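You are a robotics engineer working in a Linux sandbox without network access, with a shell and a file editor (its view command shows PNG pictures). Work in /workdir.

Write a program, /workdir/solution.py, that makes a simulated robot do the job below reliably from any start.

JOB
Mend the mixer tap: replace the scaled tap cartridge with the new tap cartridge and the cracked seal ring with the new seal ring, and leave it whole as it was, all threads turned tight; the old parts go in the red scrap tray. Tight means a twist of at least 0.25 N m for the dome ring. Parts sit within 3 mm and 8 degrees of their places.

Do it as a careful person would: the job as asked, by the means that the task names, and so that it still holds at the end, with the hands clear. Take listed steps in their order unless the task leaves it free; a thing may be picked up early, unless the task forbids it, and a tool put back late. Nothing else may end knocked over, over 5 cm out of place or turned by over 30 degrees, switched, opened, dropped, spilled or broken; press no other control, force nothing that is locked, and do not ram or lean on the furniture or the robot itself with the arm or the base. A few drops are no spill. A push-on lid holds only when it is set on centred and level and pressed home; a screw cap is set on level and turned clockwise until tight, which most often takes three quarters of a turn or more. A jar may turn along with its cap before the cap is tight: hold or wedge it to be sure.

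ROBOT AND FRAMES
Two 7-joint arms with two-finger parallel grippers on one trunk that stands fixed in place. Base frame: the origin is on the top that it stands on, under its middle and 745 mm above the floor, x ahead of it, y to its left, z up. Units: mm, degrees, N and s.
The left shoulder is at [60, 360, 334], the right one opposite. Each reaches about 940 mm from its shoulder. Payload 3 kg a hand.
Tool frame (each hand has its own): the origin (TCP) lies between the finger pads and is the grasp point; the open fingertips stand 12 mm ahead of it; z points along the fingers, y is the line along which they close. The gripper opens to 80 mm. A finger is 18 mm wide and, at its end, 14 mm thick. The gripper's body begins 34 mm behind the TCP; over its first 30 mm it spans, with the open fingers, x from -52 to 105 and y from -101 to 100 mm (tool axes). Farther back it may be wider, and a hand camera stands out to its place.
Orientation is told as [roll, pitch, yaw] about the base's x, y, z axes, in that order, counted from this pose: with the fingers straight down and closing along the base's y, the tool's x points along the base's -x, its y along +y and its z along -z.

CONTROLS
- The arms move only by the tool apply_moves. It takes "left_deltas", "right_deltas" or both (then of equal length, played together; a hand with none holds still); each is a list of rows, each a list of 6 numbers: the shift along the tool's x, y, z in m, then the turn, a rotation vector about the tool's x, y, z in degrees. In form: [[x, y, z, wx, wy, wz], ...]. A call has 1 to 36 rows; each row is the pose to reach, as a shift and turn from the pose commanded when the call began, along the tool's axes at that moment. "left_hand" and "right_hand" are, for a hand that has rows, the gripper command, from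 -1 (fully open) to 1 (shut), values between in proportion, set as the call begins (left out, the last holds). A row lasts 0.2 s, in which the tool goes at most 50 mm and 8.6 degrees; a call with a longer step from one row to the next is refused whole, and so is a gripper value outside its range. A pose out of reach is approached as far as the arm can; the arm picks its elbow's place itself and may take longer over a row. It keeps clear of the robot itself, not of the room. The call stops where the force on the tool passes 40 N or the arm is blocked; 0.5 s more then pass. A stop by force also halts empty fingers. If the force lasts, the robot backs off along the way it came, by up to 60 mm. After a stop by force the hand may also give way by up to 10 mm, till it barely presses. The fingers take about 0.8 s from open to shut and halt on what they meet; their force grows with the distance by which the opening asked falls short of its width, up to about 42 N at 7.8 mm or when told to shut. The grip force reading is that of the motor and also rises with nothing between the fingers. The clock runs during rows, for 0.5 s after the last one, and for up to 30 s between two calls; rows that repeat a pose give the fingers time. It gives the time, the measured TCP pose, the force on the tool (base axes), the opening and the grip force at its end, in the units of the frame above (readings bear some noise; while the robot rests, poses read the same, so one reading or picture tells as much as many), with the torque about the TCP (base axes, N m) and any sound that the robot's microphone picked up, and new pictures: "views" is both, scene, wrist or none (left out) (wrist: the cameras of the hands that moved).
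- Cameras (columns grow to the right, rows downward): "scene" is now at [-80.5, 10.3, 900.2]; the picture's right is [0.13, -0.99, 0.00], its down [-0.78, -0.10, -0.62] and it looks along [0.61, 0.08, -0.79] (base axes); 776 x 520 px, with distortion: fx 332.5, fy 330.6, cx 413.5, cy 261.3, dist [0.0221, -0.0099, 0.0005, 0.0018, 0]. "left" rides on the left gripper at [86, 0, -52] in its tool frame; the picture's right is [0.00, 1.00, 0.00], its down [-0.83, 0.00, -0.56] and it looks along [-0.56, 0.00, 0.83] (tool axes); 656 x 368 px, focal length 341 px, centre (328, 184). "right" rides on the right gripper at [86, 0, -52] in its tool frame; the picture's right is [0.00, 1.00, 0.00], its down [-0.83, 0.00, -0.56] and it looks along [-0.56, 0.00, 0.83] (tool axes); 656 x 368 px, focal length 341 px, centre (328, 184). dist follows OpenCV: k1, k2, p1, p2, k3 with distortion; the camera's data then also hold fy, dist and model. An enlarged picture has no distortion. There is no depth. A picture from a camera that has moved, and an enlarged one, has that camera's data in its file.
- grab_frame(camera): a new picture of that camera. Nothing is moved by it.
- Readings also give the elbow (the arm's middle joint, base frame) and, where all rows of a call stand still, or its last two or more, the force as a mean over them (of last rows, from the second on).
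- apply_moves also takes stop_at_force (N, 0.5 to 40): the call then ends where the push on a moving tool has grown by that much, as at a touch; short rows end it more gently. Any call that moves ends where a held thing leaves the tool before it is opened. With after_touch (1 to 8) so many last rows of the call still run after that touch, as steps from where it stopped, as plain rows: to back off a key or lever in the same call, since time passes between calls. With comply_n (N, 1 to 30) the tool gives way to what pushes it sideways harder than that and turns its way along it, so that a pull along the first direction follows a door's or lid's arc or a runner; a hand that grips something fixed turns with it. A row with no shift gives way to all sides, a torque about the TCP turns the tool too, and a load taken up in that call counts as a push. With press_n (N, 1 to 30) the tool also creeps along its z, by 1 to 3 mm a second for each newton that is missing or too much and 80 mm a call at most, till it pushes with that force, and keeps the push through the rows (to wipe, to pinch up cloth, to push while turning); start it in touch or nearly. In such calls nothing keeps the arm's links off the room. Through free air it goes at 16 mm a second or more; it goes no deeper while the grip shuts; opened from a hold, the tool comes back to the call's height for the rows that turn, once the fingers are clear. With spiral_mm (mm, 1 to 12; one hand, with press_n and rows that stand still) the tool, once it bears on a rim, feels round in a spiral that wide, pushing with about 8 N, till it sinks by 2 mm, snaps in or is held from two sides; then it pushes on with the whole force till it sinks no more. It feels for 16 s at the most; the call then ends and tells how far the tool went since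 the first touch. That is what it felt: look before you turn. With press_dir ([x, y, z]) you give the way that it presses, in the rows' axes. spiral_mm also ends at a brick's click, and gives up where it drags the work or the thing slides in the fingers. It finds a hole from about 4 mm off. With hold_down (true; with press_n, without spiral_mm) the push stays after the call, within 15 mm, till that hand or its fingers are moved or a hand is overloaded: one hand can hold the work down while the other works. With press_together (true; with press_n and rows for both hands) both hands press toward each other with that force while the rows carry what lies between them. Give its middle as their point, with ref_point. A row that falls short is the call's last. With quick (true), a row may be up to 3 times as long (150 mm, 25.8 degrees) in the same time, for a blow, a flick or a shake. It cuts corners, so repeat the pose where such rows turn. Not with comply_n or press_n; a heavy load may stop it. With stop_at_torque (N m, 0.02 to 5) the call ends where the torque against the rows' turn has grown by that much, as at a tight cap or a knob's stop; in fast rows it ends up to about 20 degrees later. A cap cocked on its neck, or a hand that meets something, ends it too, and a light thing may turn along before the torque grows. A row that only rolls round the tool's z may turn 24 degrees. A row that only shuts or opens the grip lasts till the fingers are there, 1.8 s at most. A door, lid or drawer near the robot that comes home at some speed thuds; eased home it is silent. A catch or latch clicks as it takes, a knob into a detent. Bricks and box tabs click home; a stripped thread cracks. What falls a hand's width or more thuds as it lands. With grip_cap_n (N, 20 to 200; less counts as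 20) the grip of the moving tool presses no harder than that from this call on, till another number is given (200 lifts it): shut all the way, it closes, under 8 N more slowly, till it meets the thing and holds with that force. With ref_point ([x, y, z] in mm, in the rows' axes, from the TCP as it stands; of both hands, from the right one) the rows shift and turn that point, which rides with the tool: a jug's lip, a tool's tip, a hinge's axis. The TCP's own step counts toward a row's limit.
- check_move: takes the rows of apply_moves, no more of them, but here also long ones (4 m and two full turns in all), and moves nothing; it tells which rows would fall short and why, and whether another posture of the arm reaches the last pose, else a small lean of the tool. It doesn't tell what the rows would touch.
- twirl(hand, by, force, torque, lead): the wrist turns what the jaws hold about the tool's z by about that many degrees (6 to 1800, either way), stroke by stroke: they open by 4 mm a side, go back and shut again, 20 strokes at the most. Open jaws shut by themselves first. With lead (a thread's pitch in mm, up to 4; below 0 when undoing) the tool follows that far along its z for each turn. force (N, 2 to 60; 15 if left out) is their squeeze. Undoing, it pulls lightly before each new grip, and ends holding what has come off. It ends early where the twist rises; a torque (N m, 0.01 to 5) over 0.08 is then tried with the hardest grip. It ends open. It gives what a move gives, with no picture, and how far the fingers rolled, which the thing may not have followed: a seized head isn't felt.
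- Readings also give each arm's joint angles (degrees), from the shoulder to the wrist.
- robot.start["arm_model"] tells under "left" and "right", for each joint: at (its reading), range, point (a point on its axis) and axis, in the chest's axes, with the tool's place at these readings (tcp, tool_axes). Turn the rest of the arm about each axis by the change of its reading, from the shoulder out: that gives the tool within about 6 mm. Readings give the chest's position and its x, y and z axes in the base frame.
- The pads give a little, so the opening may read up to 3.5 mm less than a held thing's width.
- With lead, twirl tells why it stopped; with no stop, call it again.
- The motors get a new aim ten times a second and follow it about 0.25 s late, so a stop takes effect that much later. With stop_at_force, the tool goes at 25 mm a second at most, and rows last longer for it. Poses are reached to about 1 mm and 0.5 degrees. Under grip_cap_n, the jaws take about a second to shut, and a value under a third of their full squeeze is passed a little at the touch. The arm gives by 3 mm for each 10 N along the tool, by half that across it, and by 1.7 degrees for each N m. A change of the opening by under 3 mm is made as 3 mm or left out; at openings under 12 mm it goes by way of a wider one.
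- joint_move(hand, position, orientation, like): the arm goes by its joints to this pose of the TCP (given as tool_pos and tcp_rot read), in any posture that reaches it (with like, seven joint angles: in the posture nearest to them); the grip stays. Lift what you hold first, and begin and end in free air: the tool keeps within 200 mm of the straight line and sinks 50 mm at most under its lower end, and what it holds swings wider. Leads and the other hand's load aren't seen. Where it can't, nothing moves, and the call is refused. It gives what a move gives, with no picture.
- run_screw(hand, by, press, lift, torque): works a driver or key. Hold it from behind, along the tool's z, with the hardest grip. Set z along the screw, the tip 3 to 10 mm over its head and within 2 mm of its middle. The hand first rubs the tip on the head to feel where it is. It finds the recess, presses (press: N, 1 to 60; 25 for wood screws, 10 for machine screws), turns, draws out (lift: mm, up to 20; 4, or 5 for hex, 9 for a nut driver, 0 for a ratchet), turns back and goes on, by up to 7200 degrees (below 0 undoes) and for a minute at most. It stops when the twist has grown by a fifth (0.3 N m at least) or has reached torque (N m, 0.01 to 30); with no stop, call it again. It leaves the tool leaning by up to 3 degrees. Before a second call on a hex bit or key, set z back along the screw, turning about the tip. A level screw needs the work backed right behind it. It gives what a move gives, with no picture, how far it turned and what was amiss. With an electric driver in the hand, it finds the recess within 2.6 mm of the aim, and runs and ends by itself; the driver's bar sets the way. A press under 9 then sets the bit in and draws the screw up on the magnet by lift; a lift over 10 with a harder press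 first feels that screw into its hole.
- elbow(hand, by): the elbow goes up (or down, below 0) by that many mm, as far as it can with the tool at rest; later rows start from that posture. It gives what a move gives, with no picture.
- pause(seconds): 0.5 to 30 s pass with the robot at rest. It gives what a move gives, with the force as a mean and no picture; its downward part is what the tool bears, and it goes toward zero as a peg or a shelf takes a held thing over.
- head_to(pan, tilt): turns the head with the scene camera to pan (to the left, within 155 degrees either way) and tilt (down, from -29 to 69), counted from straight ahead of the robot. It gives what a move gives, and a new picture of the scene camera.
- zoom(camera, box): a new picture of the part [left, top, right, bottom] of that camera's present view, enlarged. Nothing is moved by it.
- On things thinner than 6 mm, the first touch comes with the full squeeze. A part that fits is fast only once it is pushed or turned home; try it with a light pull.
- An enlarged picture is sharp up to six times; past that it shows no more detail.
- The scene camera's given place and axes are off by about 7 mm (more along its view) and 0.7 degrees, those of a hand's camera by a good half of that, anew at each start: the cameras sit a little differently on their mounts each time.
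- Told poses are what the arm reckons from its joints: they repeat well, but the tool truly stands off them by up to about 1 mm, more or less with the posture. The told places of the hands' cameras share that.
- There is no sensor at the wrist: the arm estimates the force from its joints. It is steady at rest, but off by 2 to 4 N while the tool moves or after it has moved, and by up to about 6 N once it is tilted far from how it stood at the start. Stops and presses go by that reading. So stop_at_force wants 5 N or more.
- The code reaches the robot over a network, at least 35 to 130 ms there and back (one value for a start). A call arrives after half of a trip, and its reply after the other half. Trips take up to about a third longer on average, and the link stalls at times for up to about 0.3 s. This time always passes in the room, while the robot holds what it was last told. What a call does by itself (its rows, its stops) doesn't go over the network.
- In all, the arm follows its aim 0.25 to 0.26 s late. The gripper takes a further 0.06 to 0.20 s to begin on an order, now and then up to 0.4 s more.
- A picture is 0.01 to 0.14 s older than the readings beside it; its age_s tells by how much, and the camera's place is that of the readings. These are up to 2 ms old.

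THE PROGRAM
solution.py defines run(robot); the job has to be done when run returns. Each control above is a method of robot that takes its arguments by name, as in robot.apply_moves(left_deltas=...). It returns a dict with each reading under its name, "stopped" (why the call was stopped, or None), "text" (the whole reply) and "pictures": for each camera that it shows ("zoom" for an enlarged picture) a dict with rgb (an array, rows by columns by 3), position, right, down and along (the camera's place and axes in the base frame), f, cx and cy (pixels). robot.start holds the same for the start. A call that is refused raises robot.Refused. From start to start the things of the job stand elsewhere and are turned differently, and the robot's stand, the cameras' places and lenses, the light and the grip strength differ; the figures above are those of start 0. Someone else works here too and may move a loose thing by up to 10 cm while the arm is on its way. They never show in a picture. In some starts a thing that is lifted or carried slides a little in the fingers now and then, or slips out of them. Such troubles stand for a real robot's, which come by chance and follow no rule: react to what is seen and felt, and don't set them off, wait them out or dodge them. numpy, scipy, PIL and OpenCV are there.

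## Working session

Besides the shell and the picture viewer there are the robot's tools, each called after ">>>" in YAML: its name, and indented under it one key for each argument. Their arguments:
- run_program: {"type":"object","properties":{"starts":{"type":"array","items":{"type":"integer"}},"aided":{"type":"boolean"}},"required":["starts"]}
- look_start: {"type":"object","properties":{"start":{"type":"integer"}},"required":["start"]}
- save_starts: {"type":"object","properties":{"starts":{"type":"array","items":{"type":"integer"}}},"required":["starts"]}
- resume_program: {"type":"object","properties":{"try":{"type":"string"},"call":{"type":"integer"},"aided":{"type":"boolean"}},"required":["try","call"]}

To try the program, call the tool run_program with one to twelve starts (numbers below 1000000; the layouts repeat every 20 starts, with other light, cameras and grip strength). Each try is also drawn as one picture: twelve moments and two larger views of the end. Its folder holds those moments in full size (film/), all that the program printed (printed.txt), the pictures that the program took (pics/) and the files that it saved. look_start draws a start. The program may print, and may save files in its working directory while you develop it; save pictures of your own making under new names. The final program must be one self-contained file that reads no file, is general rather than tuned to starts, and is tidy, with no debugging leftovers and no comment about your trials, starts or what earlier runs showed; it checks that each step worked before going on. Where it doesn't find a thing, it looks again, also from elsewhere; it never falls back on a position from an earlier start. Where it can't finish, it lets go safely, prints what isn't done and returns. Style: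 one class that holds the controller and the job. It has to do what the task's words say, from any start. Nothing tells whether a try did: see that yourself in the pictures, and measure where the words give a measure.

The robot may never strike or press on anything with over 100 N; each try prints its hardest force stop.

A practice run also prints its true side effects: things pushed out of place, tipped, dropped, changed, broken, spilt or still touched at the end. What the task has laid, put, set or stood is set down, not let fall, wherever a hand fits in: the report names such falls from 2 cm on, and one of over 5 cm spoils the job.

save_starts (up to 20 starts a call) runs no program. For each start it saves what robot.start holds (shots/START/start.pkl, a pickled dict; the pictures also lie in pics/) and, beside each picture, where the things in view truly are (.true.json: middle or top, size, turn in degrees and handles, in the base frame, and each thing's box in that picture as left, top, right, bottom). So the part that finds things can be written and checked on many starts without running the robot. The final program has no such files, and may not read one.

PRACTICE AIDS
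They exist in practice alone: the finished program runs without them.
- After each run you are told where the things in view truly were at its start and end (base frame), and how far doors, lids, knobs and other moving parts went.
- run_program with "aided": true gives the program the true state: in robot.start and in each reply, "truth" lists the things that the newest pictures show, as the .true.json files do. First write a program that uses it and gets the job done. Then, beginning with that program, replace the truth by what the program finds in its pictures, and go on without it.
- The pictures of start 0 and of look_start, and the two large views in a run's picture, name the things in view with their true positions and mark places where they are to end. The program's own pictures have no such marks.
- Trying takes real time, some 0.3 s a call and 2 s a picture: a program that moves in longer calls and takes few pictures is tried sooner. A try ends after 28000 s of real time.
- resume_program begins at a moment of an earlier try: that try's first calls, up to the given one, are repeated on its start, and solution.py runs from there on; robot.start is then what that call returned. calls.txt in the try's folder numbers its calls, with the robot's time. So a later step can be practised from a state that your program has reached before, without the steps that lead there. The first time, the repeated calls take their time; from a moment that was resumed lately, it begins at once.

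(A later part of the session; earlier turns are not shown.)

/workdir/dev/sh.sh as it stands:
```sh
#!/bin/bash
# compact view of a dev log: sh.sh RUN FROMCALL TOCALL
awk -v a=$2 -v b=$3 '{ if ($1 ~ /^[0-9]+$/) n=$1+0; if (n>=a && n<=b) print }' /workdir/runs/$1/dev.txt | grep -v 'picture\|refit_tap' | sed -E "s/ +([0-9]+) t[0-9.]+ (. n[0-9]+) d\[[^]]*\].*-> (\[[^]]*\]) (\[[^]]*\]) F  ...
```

```bash
cd /workdir; grep -v '^    ' runs/060_start49/dev.txt | cut -c1-170 | sed -n 1,40p; dev/sh.sh 060_start49 22 50
```

```text
# survey (call 0 t0.0)
  calibrate [1.2s] p [395.7, 56.8, 0.0] yaw 44.9 tilt 0.0 like 0.59 mount [2.6, 1.0, -7.3]
  spot [4.3s] leaflet: p [201.6, 215.6, 3.0] yaw 44.9 tilt 0.0 like [0.81, 0.0, 0.73, 0.59, 0.27]
  spot [1.2s] scrap tray: p [567.0, 124.6, 13.2] yaw 45.0 tilt 0.0 like [0.79, 0.83, 0.83, 0.76, 0.0]
  spot [4.5s] new cartridge: p [426.2, 217.6, 13.7] yaw 118.9 tilt 0.0 like [0.75, 0.0, 0.74, 0.74, 0.0] tint 0.09
  spot [1.1s] new seal ring: p [505.0, 236.5, 21.4] yaw 0.1 tilt 0.0 like [0.8, 0.72, 0.84, 0.82, 0.0] tint 0.11
# take_off lever (call 18 t28.1)
  refit_tap [0.1s] p [395.8, 56.8, 0.0] yaw 45.1 tilt 0.0 like 0.53
  spot [0.1s] lever: p [395.7, 56.8, 115.0] yaw 44.6 tilt 0.0 like [0.78, 0.72]
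# pick_up lever (call 22 t46.4)
  choose [0.0s] [395.7, 56.8, 129.5, 134.6, 0.0, 0.0]
  confirm [0.1s] lever p [395.4, 56.8, 115.0] yaw 45.2 tilt 0.0 like 0.68
# put_down (call 29 t56.5)
  choose [0.0s] [296.6, -56.2, 27.1, 105.0, 0.0, 0.0]
  !! put_down: the lever slipped out of the fingers
  !! take_off: the lever slipped out of the fingers
# free_hand (call 30 t59.2)
# recover lever (call 32 t61.5)
  spot [3.7s] lever: p [205.5, 57.0, -1.0] yaw 144.3 tilt 0.0 like [0.77, 0.57]
  spot [0.1s] lever: p [205.8, 56.2, -0.0] yaw 144.8 tilt 0.0 like [0.64, 0.7]
# take_off dome ring (call 41 t76.5)
  refit_tap [0.1s] p [396.0, 56.4, 0.0] yaw 45.6 tilt 0.0 like 0.47
  spot [0.1s] dome ring: p [395.7, 56.3, 86.3] yaw 45.1 tilt 0.0 like [0.69, 0.64]
# pick_up dome ring (call 45 t81.8)
  choose [0.1s] [395.7, 56.3, 100.8, -29.9, 0.0, 0.0]
  confirm [0.1s] dome ring p [395.3, 56.6, 86.3] yaw 45.1 tilt 0.0 like 0.67
# put_down (call 84 t148.0)
  choose [0.0s] [296.9, -56.1, 26.8, 195.0, 0.0, 0.0]
  check_grip [0.2s] dome ring: True diff [0.9, -0.3, 0.1] rot [-0.3, -0.5, 0.0] like 0.51 p [297.4, -56.0, 90.3] yaw -89.9 tilt 0.9
  spot [0.1s] dome ring: p [296.7, -56.0, 11.7] yaw -89.8 tilt 0.0 like [0.6, 0.59]
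# scrap old cartridge (call 95 t165.5)
  spot [0.1s] scrap tray: p [567.4, 125.3, 12.3] yaw 44.9 tilt 0.0 like [0.87, 0.82]
  refit_tap [0.1s] p [395.2, 56.5, 0.0] yaw 45.4 tilt 0.0 like 0.51
  spot [0.1s] old cartridge: p [395.3, 56.8, 63.6] yaw 44.1 tilt 0.0 like [0.7, 0.76] tint 0.00
# pick_up old cartridge (call 103 t176.7)
  choose [0.0s] [395.3, 56.8, 127.1, 134.1, 0.0, 0.0]
  confirm [0.1s] old cartridge p [395.3, 56.8, 63.6] yaw 44.1 tilt 0.0 like 0.34
# put_down scrap tray (call 110 t187.3)
  choose [0.0s] [539.3, 98.2, 79.4, 134.9, 0.0, 0.0]
  confirm [0.0s] scrap tray p [567.3, 125.4, 12.3] yaw 44.9 tilt 0.0 like 0.61
  spot [0.1s] lever: p [395.7, 56.8, 115.0] yaw 44.6 tilt 0.0 like [0.78, 0.72]
# pick_up lever (call 22 t46.4)
  choose [0.0s] [395.7, 56.8, 129.5, 134.6, 0.0, 0.0]
23 r n1 [395.7, 56.6, 200.7] [0.2, 0.1, 156.1] F[-1.1, -1.7, 0.6] w 58.1 J [37, 8, 14, 129, -3, 43, -103]   
24 r n3 [395.7, 57.5, 175.6] [0.2, -0.2, 134.1] F[-0.9, -0.6, 0.9] w 58.1 J [43, 11, 8, 130, -2, 39, -81]   
  confirm [0.1s] lever p [395.4, 56.8, 115.0] yaw 45.2 tilt 0.0 like 0.68
26 r n10 [395.6, 56.9, 130.0] [0.2, -0.1, 135.3] F[0.4, -0.6, 1.7] w 58.1 J [43, 17, 8, 130, -4, 33, -81]   
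27 r n1 [395.6, 56.9, 130.1] [0.2, -0.1, 135.3] F[0.5, -0.4, 1.8] w 44.1 J [43, 17, 8, 130, -4, 33, -81]   
28 r n8 [394.9, 57.2, 143.2] [0.0, -0.1, 135.3] F[0.6, -1.0, -1.8] w 44.1 J [43, 15, 8, 131, -4, 35, -82] HEARD pop  
29 r n2 [395.9, 57.0, 144.8] [-0.1, -0.2, 135.3] F[-1.0, -0.6, -2.5] w 44.1 J [42, 15, 8, 130, -4, 35, -82]   
# put_down (call 29 t56.5)
  choose [0.0s] [296.6, -56.2, 27.1, 105.0, 0.0, 0.0]
30 r n13 [296.1, -57.0, 159.9] [-0.2, -0.1, 104.7] F[0.7, 0.7, 1.2] w 19.9 J [43, -9, 10, 159, 3, 30, -55] HEARD thud STOP stopped in row 10 (right hand): the held thing left 
  !! put_down: the lever slipped out of the fingers
  !! take_off: the lever slipped out of the fingers
# free_hand (call 30 t59.2)
31 r n1 [296.0, -57.0, 159.8] [-0.2, -0.1, 104.7] F[1.1, 1.0, 1.3] w 58.1 J [43, -9, 10, 159, 3, 30, -55]   
32 r n2 [296.2, -57.1, 170.1] [-0.2, -0.1, 104.7] F[-1.6, -1.0, -1.4] w 58.1 J [43, -11, 10, 159, 3, 32, -55]   
# recover lever (call 32 t61.5)
33 r n8 [343.4, 4.4, 230.2] [-0.1, 0.1, 66.9] F[-1.6, -2.2, -0.6] w 58.1 J [38, -6, 14, 142, 2, 44, -16]   
34 r n1 [343.1, 4.0, 230.4] [-0.1, 0.1, 67.0] F[-1.4, -1.4, 0.4] w 80.1 J [38, -6, 14, 142, 2, 44, -16]   
36 r n13 [343.6, 3.8, 230.4] [0.0, 0.1, 157.2] F[-0.4, -1.7, 0.5] w 80.1 J [43, -6, 9, 142, 1, 44, -106]   
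  spot [3.7s] lever: p [205.5, 57.0, -1.0] yaw 144.3 tilt 0.0 like [0.77, 0.57]
38 r n5 [204.4, 56.5, 130.7] [0.1, 0.1, 176.0] F[0.8, -2.2, 0.8] w 80.1 J [52, 4, 19, 149, -3, 27, -103]   
40 r n13 [205.5, 57.1, 140.2] [-0.1, -0.2, 85.6] F[-1.4, -1.2, -0.5] w 80.1 J [55, 3, 16, 149, -2, 28, -14]   
  spot [0.1s] lever: p [205.8, 56.2, -0.0] yaw 144.8 tilt 0.0 like [0.64, 0.7]
# take_off dome ring (call 41 t76.5)
42 r n5 [396.9, 56.3, 164.9] [0.2, 0.1, 66.0] F[-1.4, 0.5, -0.6] w 80.1 J [48, 12, 3, 130, -1, 38, -14]   
44 r n13 [396.3, 56.6, 164.7] [0.2, -0.2, 156.3] F[-0.9, -1.7, 0.2] w 80.1 J [36, 13, 15, 130, -5, 38, -102]   
  spot [0.1s] dome ring: p [395.7, 56.3, 86.3] yaw 45.1 tilt 0.0 like [0.69, 0.64]
# pick_up dome ring (call 45 t81.8)
  choose [0.1s] [395.7, 56.3, 100.8, -29.9, 0.0, 0.0]
46 r n1 [396.2, 56.8, 164.6] [0.2, -0.2, 156.3] F[-1.1, -1.5, 0.2] w 61.9 J [36, 13, 15, 130, -5, 38, -102]   
47 r n22 [395.7, 56.4, 143.2] [0.1, 0.0, -7.7] F[0.0, 0.3, 1.6] w 61.9 J [57, 15, -6, 131, 3, 35, 57]   
48 r n3 [395.7, 56.3, 140.2] [0.1, 0.0, -30.0] F[-0.4, -0.2, 2.1] w 61.9 J [60, 15, -9, 131, 4, 34, 78]   
  confirm [0.1s] dome ring p [395.3, 56.6, 86.3] yaw 45.1 tilt 0.0 like 0.67
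50 r n8 [394.9, 56.7, 101.0] [0.1, 0.0, -29.9] F[-0.9, -0.6, 2.5] w 61.9 J [59, 20, -8, 130, 5, 29, 77]   
```

```bash
cd /workdir; grep -n 'slipped' runs/060_start56/dev.txt | head -2; grep -v '^    ' runs/060_start56/dev.txt | cut -c1-170 | sed -n '/refit new cartridge/,$p' | head -40; grep -n 'refit new cartridge' runs/060_start56/dev.txt | head -1
```

```text
243:  !! fit_cartridge: the new cartridge slipped out of the fingers
244:  !! refit: the new cartridge slipped out of the fingers
# refit new cartridge (call 163 t303.8)
# fit_cartridge (call 163 t303.8)
  refit_tap [0.1s] p [501.2, 21.5, 0.0] yaw 45.2 tilt 0.0 like 0.52
  spot [1.4s] new cartridge: p [434.3, 100.0, 12.1] yaw -141.7 tilt 0.0 like [0.69, 0.75, 0.81] tint 0.06
# pick_up new cartridge (call 175 t326.0)
  choose [0.0s] [434.3, 100.0, 75.6, 128.3, 0.0, 0.0]
  confirm [0.0s] new cartridge p [434.6, 100.0, 12.1] yaw -141.7 tilt 0.0 like 0.72
  !! fit_cartridge: the new cartridge slipped out of the fingers
  !! refit: the new cartridge slipped out of the fingers
# free_hand (call 183 t342.3)
# recover new cartridge (call 185 t344.1)
  spot [3.7s] new cartridge: p [439.4, 100.8, 27.9] yaw -145.3 tilt 78.4 like [0.72, 0.73, 0.81] tint 0.10
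  spot [10.6s] new cartridge: p [439.1, 100.8, 27.9] yaw -140.6 tilt 77.4 like [0.53, 0.4, 0.63] tint 0.09
# refit new cartridge (call 198 t369.7)
# fit_cartridge (call 198 t369.7)
  refit_tap [0.1s] p [501.6, 21.9, 0.0] yaw 45.1 tilt 0.0 like 0.42
  spot [1.2s] new cartridge: p [439.1, 101.0, 28.2] yaw -144.2 tilt 77.8 like [0.68, 0.67, 0.45] tint 0.09
# pick_up new cartridge (call 208 t396.0)
  !! choose: there is no room for the hand at the new cartridge
  !! pick_up: there is no room for the hand at the new cartridge
  !! fit_cartridge: there is no room for the hand at the new cartridge
  !! refit: there is no room for the hand at the new cartridge
# free_hand (call 208 t396.0)
# refit new cartridge (call 209 t399.5)
# fit_cartridge (call 209 t399.5)
  refit_tap [0.1s] p [501.3, 21.5, 0.0] yaw 45.2 tilt 0.0 like 0.48
  spot [1.4s] new cartridge: p [440.2, 100.3, 28.1] yaw -144.1 tilt 77.6 like [0.65, 0.75, 0.71] tint 0.10
# pick_up new cartridge (call 222 t427.1)
  !! choose: there is no room for the hand at the new cartridge
  !! pick_up: there is no room for the hand at the new cartridge
  !! fit_cartridge: there is no room for the hand at the new cartridge
  !! refit: there is no room for the hand at the new cartridge
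# free_hand (call 222 t427.1)
# make_room new cartridge (call 225 t437.9)
# refit new cartridge (call 225 t437.9)
# fit_cartridge (call 225 t437.9)
  refit_tap [0.1s] p [500.5, 21.7, 0.0] yaw 44.4 tilt 0.0 like 0.40
  spot [8.5s] new cartridge: p [439.1, 100.8, 27.5] yaw -148.6 tilt 77.3 like [0.39, 0.61, 0.48] tint 0.09
# pick_up new cartridge (call 236 t457.9)
  !! choose: there is no room for the hand at the new cartridge
216:# refit new cartridge (call 163 t303.8)
```

View /workdir/runs/060_start49/film.png

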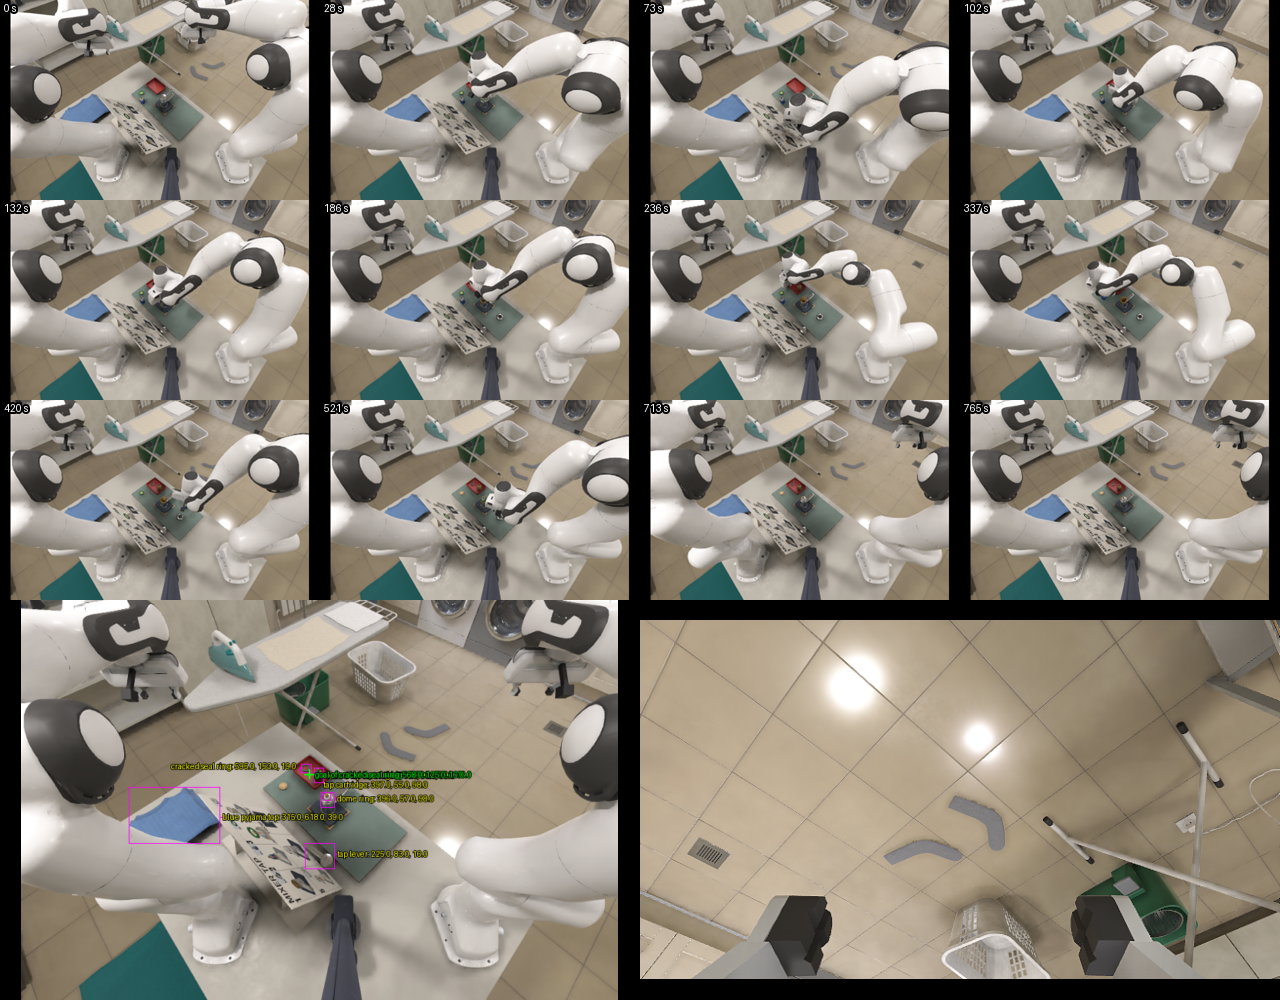

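```bash
cd /workdir; cat dev/t14.py; cat dev/off.py; dev/sh.sh 060_start56 176 210 | cut -c1-190
```

```text
exec(open('/workdir/dev/off.py').read())
import sys
run,name,k=sys.argv[1],sys.argv[2],int(sys.argv[3])
e=[e for e in events(run) if e['kind']=='spot' and e['name']==name and e['pose'] is not None][k]
m,th,vs=setup(run,e); th.pose=e['pose']; m.aim=vs[-1].tool
print(e['hand'],np.round(th.pose[:3,3]),round(tilt(th.pose)),err(e,th.pose),e['truth'].get(_NAMES[name],{}).get('tilt'), 'in tap frame',np.round(moved(np.linalg.inv(m.tap.pose),th.pose[:3,3])))
for hand in ('right','left'):
  m.hand=hand
  for cost,tool,op,way in sorted(m.grip_options(th),key=lambda o:o[0])[:int(sys.argv[4])]:
    g={t.name:min(gap(p,s) for r in (0,25,60) for p in m.arm_parts(raised(tool,r),op) for s in placed(t.bulk,t.pose)) for t in m.things if t is not th and t.pose is not None}
    print(hand,round(cost),np.round(posture(hand,tool)),in_range(hand,tool),{a:round(b,1) for a,b in g.items() if b<2})
cv2.imwrite('/workdir/v.png',np.hstack([draw(v,[(th.looks,th.pose)],v.raw,1) for v in vs[:2]])[...,::-1])
"""offline replay of logged looks"""
import pickle, json, time
exec(open("/workdir/dev/lib.py").read())
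exec(src('abcd'))
_NAMES = {'lever': 'tap lever', 'dome ring': 'dome ring', 'old cartridge': 'scaled tap cartridge', 'new cartridge': 'tap cartridge',
          'old seal ring': 'cracked seal ring', 'new seal ring': 'seal ring', 'scrap tray': 'scrap tray', 'tap': 'tap body', 'leaflet': 'mixer tap leaflet', 'board': 'mixer tap board'}
_MID = {'lever': (0, -32.6, 16), 'dome ring': (0, 0, 12), 'old cartridge': (0, -1.5, 34), 'new cartridge': (0, -1.5, 34), 'old seal ring': (0, 0, 3), 'new seal ring': (0, 0, 3),
        'scrap tray': (0, 0, 12.5), 'tap': (0, -26.7, 54), 'leaflet': (0, 0, 133), 'board': (0, -15, 11)}
class Rb:
    start = {}; Refused = KeyError
    def check_move(s, **k): return {'text': 'ok'}
def events(run): return pickle.load(open(f'/workdir/runs/{run}/events.pkl', 'rb'))
def picture(run, n):
    calls = [int(l.split()[0]) for l in open(f'/workdir/runs/{run}/dev.txt') if l.endswith(' picture\n')]
    files = sorted((f for f in glob.glob(f'/workdir/runs/{run}/pics/*.png') if '/000_' not in f), key=lambda f: int(f.split('/')[-1].split('_')[0]))
    f = files[calls.index(n) + len(files) - len(calls)]
    P = json.load(open(f[:-4] + '.json')); P = {k: np.array(v) if isinstance(v, list) else v for k, v in P.items()}
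    P['rgb'] = cv2.imread(f)[..., ::-1].copy(); return P
def setup(run, e):
    m = TapMender(Rb()); m.hand = e['hand']
    for t in m.things: t.pose = e['world'][t.name]
    views = []
    for v in e['views']:
        P = picture(run, v['n']); w = make_view(P); w.pose = v['pose'].copy(); w.fingers = [(finger_shape(round(v['w'])), v['tool'])]; w.raw = P['rgb']; w.tool = v['tool']; views.append(w)
    thing = [t for t in m.things if t.name == e['name']][0]
    return m, thing, views
def err(e, pose):
    t = e['truth'].get(_NAMES[e['name']])
    return None if pose is None or not t else np.round(moved(pose, _MID[e['name']]) - t['centre'], 1)
RUNS = lambda n: sorted((r.split('/')[-1] for r in glob.glob(f'/workdir/runs/{n}_start*')), key=lambda r: int(r.split('start')[1]))
176 r n1 [435.3, 100.5, 134.1] [-0.1, 0.1, -4.1] F[-0.7, -1.7, -0.6] w 21.5 J [18, 28, 34, 117, -24, 42, 71]   
177 r n18 [434.6, 100.2, 109.6] [-0.1, 0.2, 128.6] F[-1.3, -1.9, 1.2] w 21.5 J [-1, 43, 54, 115, -48, 48, -47]   
  confirm [0.0s] new cartridge p [434.6, 100.0, 12.1] yaw -141.7 tilt 0.0 like 0.72
179 r n7 [434.9, 100.6, 75.8] [-0.1, 0.2, 128.5] F[-1.5, -1.6, -0.2] w 21.5 J [2, 46, 50, 114, -51, 46, -45]   
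180 r n1 [434.9, 100.5, 75.8] [-0.1, 0.2, 128.5] F[-1.3, -1.6, -0.3] w 8.5 J [2, 46, 50, 114, -51, 46, -45]   
181 r n8 [434.6, 100.2, 90.2] [-0.1, 0.2, 128.5] F[-1.4, -1.6, -0.5] w 8.5 J [1, 45, 52, 114, -50, 46, -46]   
182 r n1 [434.4, 100.3, 92.0] [-0.1, 0.2, 128.5] F[-2.1, 0.2, -0.3] w 8.5 J [1, 44, 52, 114, -50, 47, -46]   
183 r n27 [448.1, 83.6, 171.1] [0.2, -0.2, 92.7] F[-1.4, -1.1, 0.1] w 0.0 J [-4, 32, 55, 117, -35, 49, -21] HEARD thud STOP stopped in row 10 (right hand): the held thing left
  !! fit_cartridge: the new cartridge slipped out of the fingers
  !! refit: the new cartridge slipped out of the fingers
# free_hand (call 183 t342.3)
184 r n1 [448.1, 83.5, 171.1] [0.2, -0.2, 92.7] F[-1.6, -0.6, 0.5] w 21.1 J [-4, 32, 55, 117, -35, 49, -21]   
185 r n1 [448.1, 83.5, 171.1] [0.2, -0.2, 92.7] F[-1.7, -0.6, 0.5] w 21.1 J [-4, 32, 55, 117, -35, 49, -21]   
# recover new cartridge (call 185 t344.1)
186 r n16 [448.5, 83.7, 230.5] [0.0, -0.1, -6.3] F[-2.7, -0.7, 0.9] w 21.1 J [8, 18, 44, 116, -16, 52, 66]   
187 r n1 [448.4, 83.7, 230.5] [0.0, -0.1, -6.2] F[-2.7, -0.7, 1.0] w 79.5 J [8, 18, 44, 116, -16, 52, 66]   
189 r n14 [447.4, 83.9, 229.4] [0.0, -0.1, 94.0] F[-1.6, 0.2, 0.3] w 79.5 J [-8, 26, 61, 115, -28, 54, -26]   
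191 r n14 [447.3, 83.5, 229.6] [0.1, 0.0, -166.0] F[-0.5, -1.5, 0.3] w 79.5 J [-17, 41, 75, 114, -45, 63, -116]   
  spot [3.7s] new cartridge: p [439.4, 100.8, 27.9] yaw -145.3 tilt 78.4 like [0.72, 0.73, 0.81] tint 0.10
193 r n3 [429.6, 113.4, 126.2] [0.0, 0.0, -163.0] F[-4.2, 0.1, 0.7] w 79.5 J [-5, 49, 63, 112, -55, 55, -111]   
195 r n14 [430.0, 113.1, 105.9] [0.2, -0.2, 97.0] F[-0.5, -2.2, 3.2] w 79.5 J [6, 40, 48, 114, -42, 45, -18]   
197 r n18 [430.0, 113.3, 105.9] [-0.1, 0.2, -3.1] F[-1.8, -0.1, -0.1] w 79.5 J [21, 33, 32, 115, -26, 40, 72]   
  spot [10.6s] new cartridge: p [439.1, 100.8, 27.9] yaw -140.6 tilt 77.4 like [0.53, 0.4, 0.63] tint 0.09
# refit new cartridge (call 198 t369.7)
# fit_cartridge (call 198 t369.7)
199 r n8 [500.9, 20.9, 152.0] [-0.1, 0.0, 56.0] F[-1.5, 0.4, -0.1] w 79.5 J [-2, 28, 44, 119, -28, 44, 4]   
201 r n12 [501.1, 21.3, 150.7] [-0.1, 0.0, 146.1] F[-2.3, -0.4, 0.0] w 79.5 J [-15, 38, 59, 118, -43, 50, -77]   
203 r n7 [429.7, 114.0, 126.7] [0.1, -0.1, -162.9] F[-2.0, -1.0, 0.2] w 79.5 J [-5, 49, 62, 112, -54, 55, -112]   
205 r n14 [429.3, 113.5, 107.1] [-0.2, 0.1, 96.6] F[-0.3, -0.3, 0.5] w 79.5 J [8, 39, 46, 114, -40, 44, -19]   
207 r n18 [428.9, 113.3, 106.6] [-0.1, 0.1, -3.0] F[-0.9, -1.1, 0.1] w 79.5 J [22, 32, 30, 115, -25, 39, 71]   
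  spot [1.2s] new cartridge: p [439.1, 101.0, 28.2] yaw -144.2 tilt 77.8 like [0.68, 0.67, 0.45] tint 0.09
# pick_up new cartridge (call 208 t396.0)
  !! choose: there is no room for the hand at the new cartridge
  !! pick_up: there is no room for the hand at the new cartridge
  !! fit_cartridge: there is no room for the hand at the new cartridge
  !! refit: there is no room for the hand at the new cartridge
# free_hand (call 208 t396.0)
209 r n7 [428.8, 113.1, 169.9] [0.0, 0.1, -3.0] F[-1.9, 1.4, -0.9] w 79.5 J [20, 25, 34, 115, -19, 45, 68]   
# refit new cartridge (call 209 t399.5)
# fit_cartridge (call 209 t399.5)
210 r n8 [502.3, 22.1, 151.2] [0.0, -0.1, 56.2] F[-1.6, 0.9, 0.2] w 79.5 J [0, 27, 42, 119, -27, 43, 2]   
```

```bash
cd /workdir; ls runs/060_start56/pics | grep png | tr '\n' ' ' | cut -c1-1500; echo; ls runs/060_start49/pics | grep png | tr '\n' ' ' | cut -c1-400; sed -n '/^ *20[89] /,+3p' runs/060_start56/calls.txt | head
```

```text
000_left.png 000_right.png 000_scene.png 002_zoom.png 005_right.png 007_right.png 010_right.png 012_right.png 014_right.png 017_right.png 019_right.png 022_right.png 025_right.png 027_right.png 031_right.png 038_right.png 046_right.png 048_right.png 051_right.png 053_right.png 058_right.png 102_right.png 109_right.png 111_right.png 113_right.png 116_right.png 118_right.png 120_right.png 124_right.png 130_right.png 131_right.png 138_right.png 140_right.png 143_right.png 145_right.png 147_right.png 149_right.png 151_right.png 154_right.png 157_right.png 164_right.png 172_left.png 174_left.png 176_left.png 179_left.png 181_left.png 183_left.png 185_left.png 187_left.png 189_left.png 192_left.png 196_right.png 198_right.png 200_right.png 203_right.png 205_right.png 208_right.png 219_right.png 221_right.png 223_right.png 226_right.png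 228_right.png 230_right.png 233_right.png 235_right.png 237_right.png 239_right.png 241_right.png 244_right.png 247_right.png 252_left.png 254_left.png 257_left.png 263_right.png 265_right.png 268_right.png 270_right.png 272_right.png 275_right.png 278_right.png 281_left.png 283_left.png 285_left.png 291_right.png 293_right.png 295_right.png 297_right.png 299_right.png 

000_left.png 000_right.png 000_scene.png 002_zoom.png 005_right.png 007_right.png 010_right.png 012_right.png 014_right.png 017_right.png 019_right.png 022_right.png 025_right.png 027_right.png 031_right.png 043_right.png 046_right.png 049_right.png 051_right.png 054_right.png 056_right.png 061_right.png 106_right.png 114_right.png 117_right.png 119_right.png 121_right.png 123_right.png 126_right.
208 396.1 s grab_frame
209 399.5 s apply_moves
210 401.7 s apply_moves
211 401.8 s grab_frame
```

```bash
cd /workdir; python3 dev/t14.py 060_start56 'new cartridge' -1 11; cp v.png v2.png; python3 dev/t14.py 060_start49 'lever' -1 12; python3 -c "
import cv2,numpy as np
cv2.imwrite('/workdir/v.png',np.vstack([cv2.imread('/workdir/v2.png'),cv2.imread('/workdir/v.png')]))"
```

```text
right [439. 101.  28.] 78 None None in tap frame [ 13. 100.  28.]
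right 20 [411. 136.  38. -52.   0.  -8.] False {'leaflet': np.float64(-64.8)}
right 2001 [430. 113.  32. 128.  -0. -12.] True {'tap': np.float64(-22.6)}
right 2019 [430. 113.  32. -52.   0.  12.] True {'leaflet': np.float64(-17.0)}
right 2519 [419. 127.  35. 218. -12.   0.] True {'board': np.float64(1.9), 'tap': np.float64(-4.5), 'leaflet': np.float64(-26.5)}
right 2522 [419. 127.  35.  38.  12.  -0.] True {'board': np.float64(1.9), 'tap': np.float64(-4.5), 'leaflet': np.float64(-26.5)}
right 2753 [430. 113.  32. 173.  -9.  -9.] True {'board': np.float64(1.4), 'leaflet': np.float64(-1.8)}
right 2756 [430. 113.  32.  83.   9.  -9.] True {'board': np.float64(1.4), 'leaflet': np.float64(-9.0)}
right 2762 [430. 113.  32. 263.  -9.   9.] False {'board': np.float64(1.4), 'leaflet': np.float64(-9.0)}
right 2765 [430. 113.  32.  -7.   9.   9.] True {'board': np.float64(1.4), 'leaflet': np.float64(-9.1)}
right 2902 [403. 146.  41. 128.  -0. -12.] True {'leaflet': np.float64(-8.3)}
right 2920 [403. 146.  41. -52.   0.  12.] False {'leaflet': np.float64(-49.1)}
left 2 [411. 136.  38. -52.   0.  -8.] True {'leaflet': np.float64(-64.8)}
left 2002 [430. 113.  32. -52.   0.  12.] True {'leaflet': np.float64(-17.0)}
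left 2020 [ 430.  113.   32. -232.   -0.  -12.] False {'tap': np.float64(-22.6)}
left 2519 [419. 127.  35.  38.  12.  -0.] True {'board': np.float64(1.9), 'tap': np.float64(-4.5), 'leaflet': np.float64(-26.5)}
left 2523 [ 419.  127.   35. -142.  -12.    0.] True {'board': np.float64(1.9), 'tap': np.float64(-4.5), 'leaflet': np.float64(-26.5)}
left 2753 [430. 113.  32.  -7.   9.   9.] True {'board': np.float64(1.4), 'leaflet': np.float64(-9.1)}
left 2756 [430. 113.  32. -97.  -9.   9.] True {'board': np.float64(1.4), 'leaflet': np.float64(-9.0)}
left 2762 [430. 113.  32.  83.   9.  -9.] False {'board': np.float64(1.4), 'leaflet': np.float64(-9.0)}
left 2765 [ 430.  113.   32. -187.   -9.   -9.] True {'board': np.float64(1.4), 'leaflet': np.float64(-1.8)}
left 2902 [403. 146.  41. -52.   0.  12.] True {'leaflet': np.float64(-49.1)}
left 2920 [ 403.  146.   41. -232.   -0.  -12.] False {'leaflet': np.float64(-8.3)}
left [207.  56.   0.] 0 None None in tap frame [-133.  133.    0.]
right 7 [207.  56.  15. 235.   0.   0.] True {'board': np.float64(-5.3), 'leaflet': np.float64(-49.5)}
right 11 [207.  56.  15. 205.   0.   0.] True {'board': np.float64(-5.3), 'leaflet': np.float64(-49.8)}
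right 17 [207.  56.  15. 265.   0.   0.] True {'board': np.float64(-5.3), 'leaflet': np.float64(-45.1)}
right 101 [207.  56.  15.  85.   0.   0.] True {'board': np.float64(-5.3), 'leaflet': np.float64(-45.1)}
right 111 [207.  56.  15.  55.   0.   0.] True {'board': np.float64(-5.3), 'leaflet': np.float64(-49.5)}
right 1607 [207.  56.  15.  25.   0.   0.] True {'board': np.float64(-5.3), 'leaflet': np.float64(-49.8)}
right 2017 [207.  56.  15. 192.   0.   0.] True {'board': np.float64(-5.3), 'leaflet': np.float64(-46.9)}
right 2025 [207.  56.  15. 278.   0.   0.] False {'board': np.float64(-6.9), 'leaflet': np.float64(-45.7)}
right 2093 [207.  56.  15.  98.   0.   0.] True {'board': np.float64(-6.9), 'leaflet': np.float64(-34.8)}
right 2208 [233.  92.  21. 235.   0.   0.] True {'board': np.float64(-0.5), 'leaflet': np.float64(-53.2)}
right 2310 [233.  92.  21.  55.   0.   0.] True {'board': np.float64(-0.5), 'leaflet': np.float64(-53.2)}
right 2358 [241. 105.  23. 235.   0.   0.] True {'leaflet': np.float64(-54.5)}
left 6 [ 207.   56.   15. -125.    0.    0.] True {'board': np.float64(-5.3), 'leaflet': np.float64(-49.5)}
left 10 [207.  56.  15. -95.   0.   0.] True {'board': np.float64(-5.3), 'leaflet': np.float64(-45.1)}
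left 16 [ 207.   56.   15. -155.    0.    0.] True {'board': np.float64(-5.3), 'leaflet': np.float64(-49.8)}
left 112 [207.  56.  15.  55.   0.   0.] False {'board': np.float64(-5.3), 'leaflet': np.float64(-49.5)}
left 114 [ 207.   56.   15. -275.    0.    0.] False {'board': np.float64(-5.3), 'leaflet': np.float64(-45.1)}
left 1602 [207.  56.  15.  25.   0.   0.] True {'board': np.float64(-5.3), 'leaflet': np.float64(-49.8)}
left 2015 [207.  56.  15. -82.   0.   0.] True {'board': np.float64(-6.9), 'leaflet': np.float64(-45.7)}
left 2024 [ 207.   56.   15. -168.    0.    0.] True {'board': np.float64(-5.3), 'leaflet': np.float64(-46.9)}
left 2106 [ 207.   56.   15. -262.    0.    0.] False {'board': np.float64(-6.9), 'leaflet': np.float64(-34.8)}
left 2207 [ 233.   92.   21. -125.    0.    0.] False {'board': np.float64(-0.5), 'leaflet': np.float64(-53.2)}
left 2311 [233.  92.  21.  55.   0.   0.] False {'board': np.float64(-0.5), 'leaflet': np.float64(-53.2)}
left 2357 [ 241.  105.   23. -125.    0.    0.] False {'leaflet': np.float64(-54.5)}
```

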